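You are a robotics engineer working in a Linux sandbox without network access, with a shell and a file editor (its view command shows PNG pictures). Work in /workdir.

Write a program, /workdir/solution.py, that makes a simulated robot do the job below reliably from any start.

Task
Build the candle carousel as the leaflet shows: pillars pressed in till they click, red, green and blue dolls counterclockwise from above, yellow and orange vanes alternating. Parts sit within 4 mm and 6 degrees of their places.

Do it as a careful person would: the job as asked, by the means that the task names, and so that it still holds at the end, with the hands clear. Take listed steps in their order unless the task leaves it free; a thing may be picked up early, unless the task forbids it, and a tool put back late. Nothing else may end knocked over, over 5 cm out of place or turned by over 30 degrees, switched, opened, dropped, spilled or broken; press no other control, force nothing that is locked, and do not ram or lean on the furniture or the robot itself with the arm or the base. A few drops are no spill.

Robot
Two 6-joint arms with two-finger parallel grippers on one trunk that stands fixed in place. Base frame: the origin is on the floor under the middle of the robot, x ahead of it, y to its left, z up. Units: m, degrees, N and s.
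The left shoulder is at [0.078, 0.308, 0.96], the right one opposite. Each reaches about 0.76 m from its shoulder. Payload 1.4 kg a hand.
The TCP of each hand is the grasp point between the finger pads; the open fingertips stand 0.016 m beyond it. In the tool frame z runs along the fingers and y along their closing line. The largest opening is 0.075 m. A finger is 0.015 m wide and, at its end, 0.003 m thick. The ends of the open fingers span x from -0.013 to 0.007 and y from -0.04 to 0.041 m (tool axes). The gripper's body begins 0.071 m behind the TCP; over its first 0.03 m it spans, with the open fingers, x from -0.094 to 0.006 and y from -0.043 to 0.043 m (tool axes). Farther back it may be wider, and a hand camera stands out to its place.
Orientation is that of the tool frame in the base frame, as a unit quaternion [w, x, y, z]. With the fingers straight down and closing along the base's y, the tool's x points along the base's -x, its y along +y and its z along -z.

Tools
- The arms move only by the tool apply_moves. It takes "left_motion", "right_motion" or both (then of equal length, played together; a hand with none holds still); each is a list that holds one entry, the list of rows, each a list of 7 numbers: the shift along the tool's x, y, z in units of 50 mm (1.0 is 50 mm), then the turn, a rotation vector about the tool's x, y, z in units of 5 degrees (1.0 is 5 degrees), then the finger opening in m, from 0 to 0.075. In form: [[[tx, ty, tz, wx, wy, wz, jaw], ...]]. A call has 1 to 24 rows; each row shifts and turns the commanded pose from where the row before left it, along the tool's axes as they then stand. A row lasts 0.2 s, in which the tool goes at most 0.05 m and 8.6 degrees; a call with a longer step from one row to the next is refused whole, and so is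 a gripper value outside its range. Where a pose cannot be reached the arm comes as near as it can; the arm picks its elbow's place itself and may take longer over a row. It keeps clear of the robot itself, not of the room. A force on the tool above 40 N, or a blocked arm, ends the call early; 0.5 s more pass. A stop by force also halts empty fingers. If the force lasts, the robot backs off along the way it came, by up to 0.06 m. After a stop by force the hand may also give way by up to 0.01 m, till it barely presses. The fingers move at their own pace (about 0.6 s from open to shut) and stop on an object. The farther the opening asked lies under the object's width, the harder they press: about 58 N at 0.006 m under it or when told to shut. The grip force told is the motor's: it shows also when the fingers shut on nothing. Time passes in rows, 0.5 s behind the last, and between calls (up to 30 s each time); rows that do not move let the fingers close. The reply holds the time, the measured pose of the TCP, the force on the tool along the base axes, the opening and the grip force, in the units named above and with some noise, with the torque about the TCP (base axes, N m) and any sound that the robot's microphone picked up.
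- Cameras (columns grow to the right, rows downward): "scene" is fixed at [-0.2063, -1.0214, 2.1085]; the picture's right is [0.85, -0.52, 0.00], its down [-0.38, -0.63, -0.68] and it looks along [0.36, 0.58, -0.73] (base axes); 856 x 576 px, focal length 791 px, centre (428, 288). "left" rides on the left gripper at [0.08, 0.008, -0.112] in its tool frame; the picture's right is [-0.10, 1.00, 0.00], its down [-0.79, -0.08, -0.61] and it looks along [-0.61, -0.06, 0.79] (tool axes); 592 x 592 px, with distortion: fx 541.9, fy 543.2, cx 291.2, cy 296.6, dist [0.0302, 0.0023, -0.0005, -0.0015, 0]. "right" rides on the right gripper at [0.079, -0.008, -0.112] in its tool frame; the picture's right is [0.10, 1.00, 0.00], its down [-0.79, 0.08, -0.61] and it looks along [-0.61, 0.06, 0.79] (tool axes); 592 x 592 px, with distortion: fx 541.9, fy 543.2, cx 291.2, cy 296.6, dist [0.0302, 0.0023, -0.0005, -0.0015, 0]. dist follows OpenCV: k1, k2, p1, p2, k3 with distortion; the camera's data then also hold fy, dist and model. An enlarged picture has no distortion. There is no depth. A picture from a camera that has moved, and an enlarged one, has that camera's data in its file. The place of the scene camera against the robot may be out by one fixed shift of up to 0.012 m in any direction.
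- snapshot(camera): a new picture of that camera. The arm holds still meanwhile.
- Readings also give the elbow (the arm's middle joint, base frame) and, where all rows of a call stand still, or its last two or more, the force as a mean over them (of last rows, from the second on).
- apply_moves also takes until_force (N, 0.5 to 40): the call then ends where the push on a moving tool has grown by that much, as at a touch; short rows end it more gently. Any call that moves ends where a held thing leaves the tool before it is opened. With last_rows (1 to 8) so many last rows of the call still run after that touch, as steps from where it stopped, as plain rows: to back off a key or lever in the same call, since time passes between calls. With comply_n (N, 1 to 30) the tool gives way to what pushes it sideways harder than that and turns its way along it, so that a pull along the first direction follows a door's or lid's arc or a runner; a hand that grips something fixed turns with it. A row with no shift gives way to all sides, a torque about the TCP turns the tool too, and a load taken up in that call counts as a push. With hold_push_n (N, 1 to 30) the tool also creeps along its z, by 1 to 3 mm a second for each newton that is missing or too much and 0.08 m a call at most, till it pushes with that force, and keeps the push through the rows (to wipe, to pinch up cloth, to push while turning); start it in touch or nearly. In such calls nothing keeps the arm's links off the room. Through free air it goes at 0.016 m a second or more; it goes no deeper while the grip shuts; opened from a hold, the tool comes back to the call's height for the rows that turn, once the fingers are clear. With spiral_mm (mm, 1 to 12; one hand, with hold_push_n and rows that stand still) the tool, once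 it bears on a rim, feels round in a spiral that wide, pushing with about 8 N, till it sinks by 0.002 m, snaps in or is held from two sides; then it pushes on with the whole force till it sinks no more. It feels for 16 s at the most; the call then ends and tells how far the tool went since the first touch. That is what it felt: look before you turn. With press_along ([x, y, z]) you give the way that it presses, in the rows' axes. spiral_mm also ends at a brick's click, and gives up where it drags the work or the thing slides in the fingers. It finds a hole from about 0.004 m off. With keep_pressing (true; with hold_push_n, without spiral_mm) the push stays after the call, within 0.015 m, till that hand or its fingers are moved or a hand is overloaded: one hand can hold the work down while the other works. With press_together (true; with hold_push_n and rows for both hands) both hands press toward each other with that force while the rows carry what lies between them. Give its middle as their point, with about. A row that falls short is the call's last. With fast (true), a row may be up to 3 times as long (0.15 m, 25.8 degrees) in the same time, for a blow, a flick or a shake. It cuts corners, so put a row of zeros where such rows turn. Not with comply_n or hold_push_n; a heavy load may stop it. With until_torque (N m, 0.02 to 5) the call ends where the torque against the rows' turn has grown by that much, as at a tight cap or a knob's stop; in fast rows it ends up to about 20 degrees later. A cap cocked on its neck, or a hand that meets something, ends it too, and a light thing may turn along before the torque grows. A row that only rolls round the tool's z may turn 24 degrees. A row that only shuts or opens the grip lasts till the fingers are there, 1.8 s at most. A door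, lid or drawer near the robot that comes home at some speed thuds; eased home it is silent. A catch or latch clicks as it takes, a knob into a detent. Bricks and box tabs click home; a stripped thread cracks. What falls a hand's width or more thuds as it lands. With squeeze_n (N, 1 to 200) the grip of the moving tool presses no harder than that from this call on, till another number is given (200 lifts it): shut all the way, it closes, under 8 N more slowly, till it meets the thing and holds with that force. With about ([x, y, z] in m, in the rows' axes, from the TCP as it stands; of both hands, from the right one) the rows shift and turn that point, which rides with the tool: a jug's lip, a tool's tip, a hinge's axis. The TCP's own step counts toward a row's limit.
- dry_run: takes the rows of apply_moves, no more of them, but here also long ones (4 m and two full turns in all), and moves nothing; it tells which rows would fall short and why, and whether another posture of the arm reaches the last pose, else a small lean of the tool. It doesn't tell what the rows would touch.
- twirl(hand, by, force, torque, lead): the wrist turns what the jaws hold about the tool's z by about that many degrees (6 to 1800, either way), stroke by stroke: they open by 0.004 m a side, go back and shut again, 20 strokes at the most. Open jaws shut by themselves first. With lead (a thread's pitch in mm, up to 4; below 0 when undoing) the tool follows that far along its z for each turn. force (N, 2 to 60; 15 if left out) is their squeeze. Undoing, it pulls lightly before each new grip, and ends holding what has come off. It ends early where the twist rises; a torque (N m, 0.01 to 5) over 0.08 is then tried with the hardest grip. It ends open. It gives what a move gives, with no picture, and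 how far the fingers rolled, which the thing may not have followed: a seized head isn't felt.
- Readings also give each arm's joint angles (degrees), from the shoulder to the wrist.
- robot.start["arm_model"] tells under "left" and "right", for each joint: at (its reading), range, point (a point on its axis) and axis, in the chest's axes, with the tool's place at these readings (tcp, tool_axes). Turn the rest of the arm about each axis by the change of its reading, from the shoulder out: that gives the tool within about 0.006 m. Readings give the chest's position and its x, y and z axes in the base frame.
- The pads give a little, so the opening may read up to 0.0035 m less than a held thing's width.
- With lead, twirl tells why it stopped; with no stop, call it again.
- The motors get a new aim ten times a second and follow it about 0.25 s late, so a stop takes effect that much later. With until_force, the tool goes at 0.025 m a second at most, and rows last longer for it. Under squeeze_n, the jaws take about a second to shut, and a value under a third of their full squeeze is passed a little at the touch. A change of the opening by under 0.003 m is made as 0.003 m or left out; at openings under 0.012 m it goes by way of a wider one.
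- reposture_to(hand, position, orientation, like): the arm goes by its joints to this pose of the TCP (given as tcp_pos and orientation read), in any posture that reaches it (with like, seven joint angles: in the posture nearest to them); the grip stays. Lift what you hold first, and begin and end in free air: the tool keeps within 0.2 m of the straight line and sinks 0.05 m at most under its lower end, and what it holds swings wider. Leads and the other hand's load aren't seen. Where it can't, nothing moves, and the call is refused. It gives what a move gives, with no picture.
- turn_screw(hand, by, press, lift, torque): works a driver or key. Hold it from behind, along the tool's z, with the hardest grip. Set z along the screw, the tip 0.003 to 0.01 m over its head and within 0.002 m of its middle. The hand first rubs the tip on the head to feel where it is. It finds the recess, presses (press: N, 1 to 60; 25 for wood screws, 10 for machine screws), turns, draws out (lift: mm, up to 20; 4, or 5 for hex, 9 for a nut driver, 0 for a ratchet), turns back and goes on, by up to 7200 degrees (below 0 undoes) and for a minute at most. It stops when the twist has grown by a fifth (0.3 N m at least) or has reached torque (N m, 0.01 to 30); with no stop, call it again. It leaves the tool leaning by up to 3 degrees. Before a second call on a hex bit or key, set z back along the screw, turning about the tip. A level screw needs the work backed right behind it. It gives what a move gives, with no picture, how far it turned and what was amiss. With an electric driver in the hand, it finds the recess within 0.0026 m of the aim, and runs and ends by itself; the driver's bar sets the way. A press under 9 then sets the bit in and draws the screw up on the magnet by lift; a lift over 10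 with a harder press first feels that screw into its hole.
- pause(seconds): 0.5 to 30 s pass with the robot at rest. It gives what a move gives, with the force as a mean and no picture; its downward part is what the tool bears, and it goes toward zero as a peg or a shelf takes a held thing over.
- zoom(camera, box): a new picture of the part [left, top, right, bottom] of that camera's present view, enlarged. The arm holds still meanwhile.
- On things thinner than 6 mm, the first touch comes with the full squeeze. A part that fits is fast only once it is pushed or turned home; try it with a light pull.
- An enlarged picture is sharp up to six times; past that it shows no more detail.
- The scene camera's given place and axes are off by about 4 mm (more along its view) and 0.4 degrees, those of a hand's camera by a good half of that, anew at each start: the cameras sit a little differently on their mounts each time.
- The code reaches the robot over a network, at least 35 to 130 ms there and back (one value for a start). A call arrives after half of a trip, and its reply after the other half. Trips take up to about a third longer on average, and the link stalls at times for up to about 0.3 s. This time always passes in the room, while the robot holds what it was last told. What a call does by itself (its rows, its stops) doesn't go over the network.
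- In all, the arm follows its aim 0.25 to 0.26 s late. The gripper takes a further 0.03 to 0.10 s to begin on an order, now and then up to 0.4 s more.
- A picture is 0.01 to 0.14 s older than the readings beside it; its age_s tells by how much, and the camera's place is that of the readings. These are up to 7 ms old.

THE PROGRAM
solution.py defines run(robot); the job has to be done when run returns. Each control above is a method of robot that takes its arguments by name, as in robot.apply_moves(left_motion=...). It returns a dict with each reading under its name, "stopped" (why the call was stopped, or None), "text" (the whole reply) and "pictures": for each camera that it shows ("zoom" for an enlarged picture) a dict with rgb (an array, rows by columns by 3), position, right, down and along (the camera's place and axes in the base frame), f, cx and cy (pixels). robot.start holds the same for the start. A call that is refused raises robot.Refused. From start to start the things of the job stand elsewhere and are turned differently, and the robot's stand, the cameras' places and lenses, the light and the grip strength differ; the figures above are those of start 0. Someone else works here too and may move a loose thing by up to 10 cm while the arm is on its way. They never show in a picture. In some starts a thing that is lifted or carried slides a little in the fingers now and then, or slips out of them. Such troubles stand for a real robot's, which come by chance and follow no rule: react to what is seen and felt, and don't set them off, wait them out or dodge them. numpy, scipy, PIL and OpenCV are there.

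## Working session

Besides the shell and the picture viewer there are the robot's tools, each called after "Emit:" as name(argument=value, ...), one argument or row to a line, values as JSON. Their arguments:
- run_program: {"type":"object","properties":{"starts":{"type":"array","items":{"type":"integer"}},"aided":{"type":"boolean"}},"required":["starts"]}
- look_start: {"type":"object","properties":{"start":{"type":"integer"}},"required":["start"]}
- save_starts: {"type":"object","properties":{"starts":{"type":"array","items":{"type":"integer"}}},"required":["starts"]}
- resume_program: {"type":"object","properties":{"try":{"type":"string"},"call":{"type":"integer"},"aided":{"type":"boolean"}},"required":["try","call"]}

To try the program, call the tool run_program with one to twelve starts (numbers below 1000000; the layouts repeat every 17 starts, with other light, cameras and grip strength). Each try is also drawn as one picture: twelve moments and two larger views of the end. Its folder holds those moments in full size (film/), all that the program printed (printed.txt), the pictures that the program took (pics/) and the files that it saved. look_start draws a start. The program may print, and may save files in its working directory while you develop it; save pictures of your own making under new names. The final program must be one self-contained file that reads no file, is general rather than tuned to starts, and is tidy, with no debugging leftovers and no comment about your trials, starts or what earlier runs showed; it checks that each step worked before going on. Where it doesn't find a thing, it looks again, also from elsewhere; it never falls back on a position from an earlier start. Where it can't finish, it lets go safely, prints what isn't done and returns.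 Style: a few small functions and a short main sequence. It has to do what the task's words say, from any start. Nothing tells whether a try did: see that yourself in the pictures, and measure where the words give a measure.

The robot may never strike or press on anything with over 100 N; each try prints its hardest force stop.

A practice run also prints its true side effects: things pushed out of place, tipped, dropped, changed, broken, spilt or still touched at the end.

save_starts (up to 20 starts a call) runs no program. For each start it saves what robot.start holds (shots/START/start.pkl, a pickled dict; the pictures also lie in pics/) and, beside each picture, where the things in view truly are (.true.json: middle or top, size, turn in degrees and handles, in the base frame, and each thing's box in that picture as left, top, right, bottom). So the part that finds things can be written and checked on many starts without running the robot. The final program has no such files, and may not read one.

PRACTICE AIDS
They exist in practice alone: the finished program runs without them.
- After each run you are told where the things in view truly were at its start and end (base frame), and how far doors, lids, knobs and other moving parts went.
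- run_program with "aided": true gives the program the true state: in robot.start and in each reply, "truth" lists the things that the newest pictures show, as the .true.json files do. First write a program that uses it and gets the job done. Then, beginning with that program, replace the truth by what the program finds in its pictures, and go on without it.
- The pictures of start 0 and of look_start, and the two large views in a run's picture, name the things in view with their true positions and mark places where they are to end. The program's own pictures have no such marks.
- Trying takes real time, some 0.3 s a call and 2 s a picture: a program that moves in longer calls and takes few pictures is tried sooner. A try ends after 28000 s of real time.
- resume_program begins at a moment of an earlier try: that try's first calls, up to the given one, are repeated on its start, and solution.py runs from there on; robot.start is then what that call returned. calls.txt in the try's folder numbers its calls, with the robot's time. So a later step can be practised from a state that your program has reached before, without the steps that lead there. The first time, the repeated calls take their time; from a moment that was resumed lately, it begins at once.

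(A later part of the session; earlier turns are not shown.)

View /workdir/runs/036_start1203/film.png

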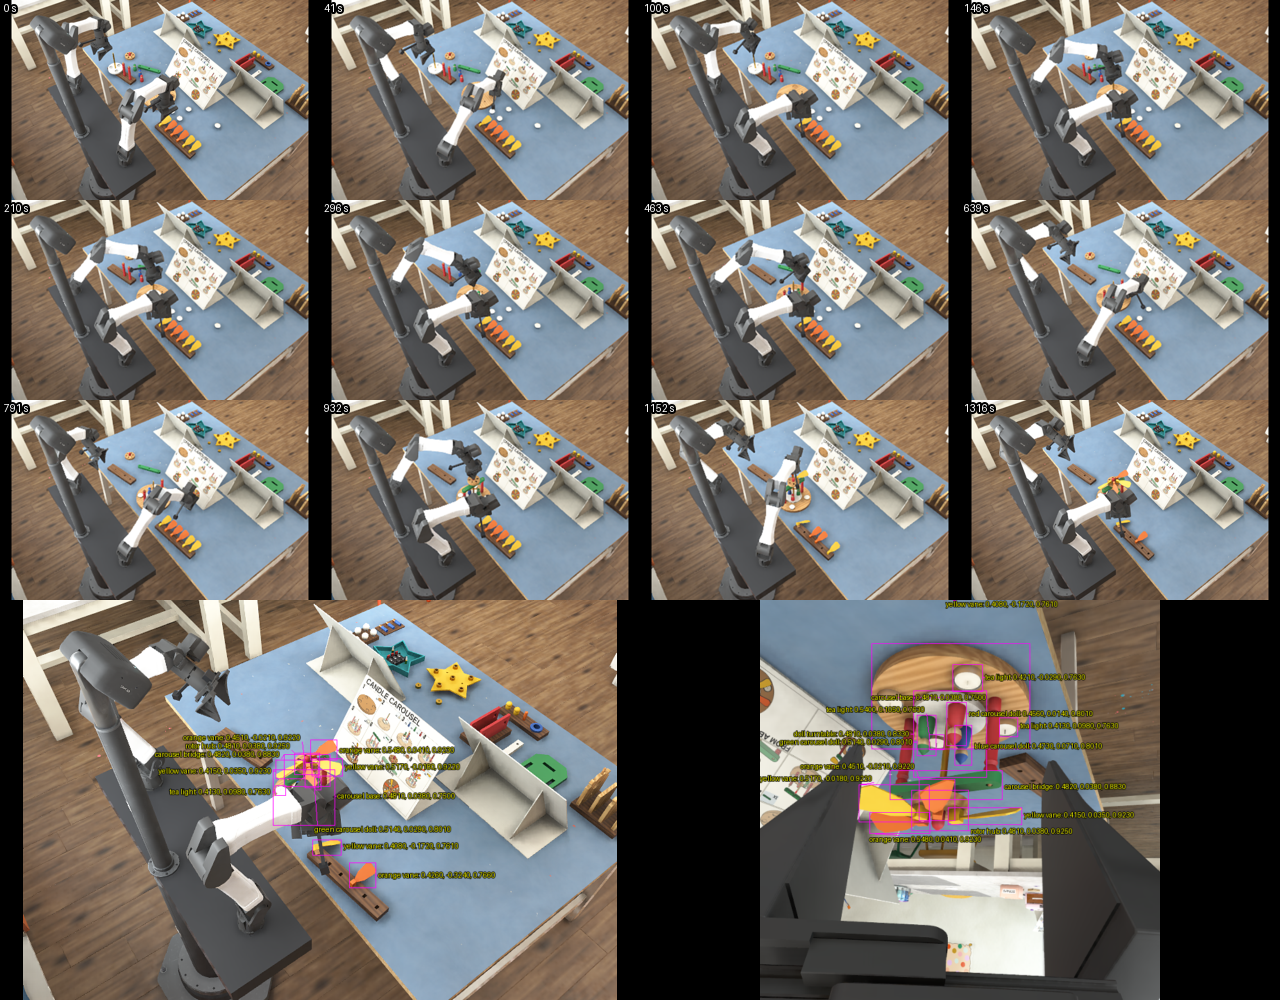

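View /workdir/runs/036_start1197/film.png

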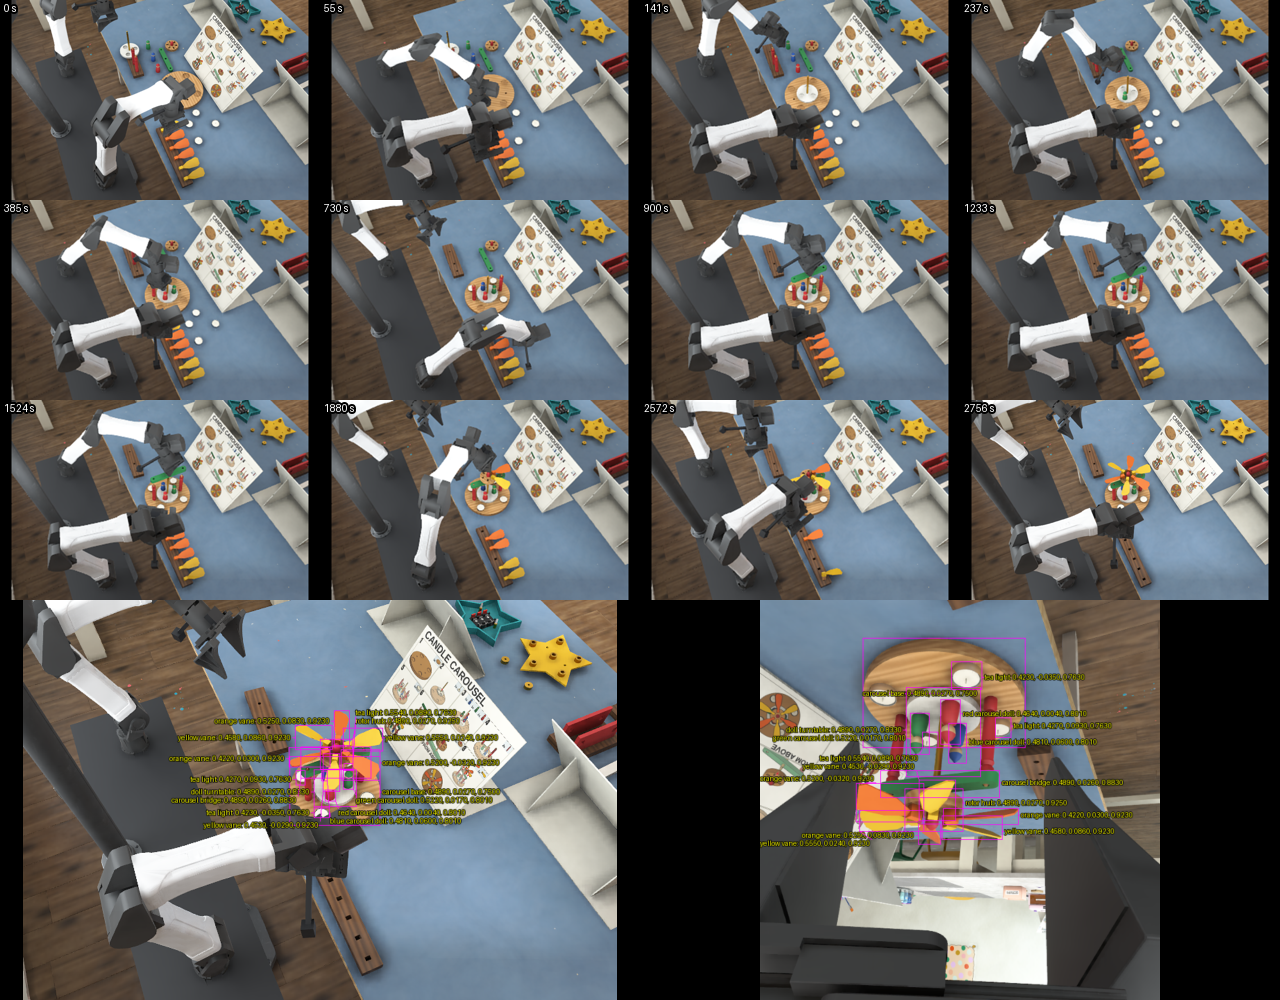

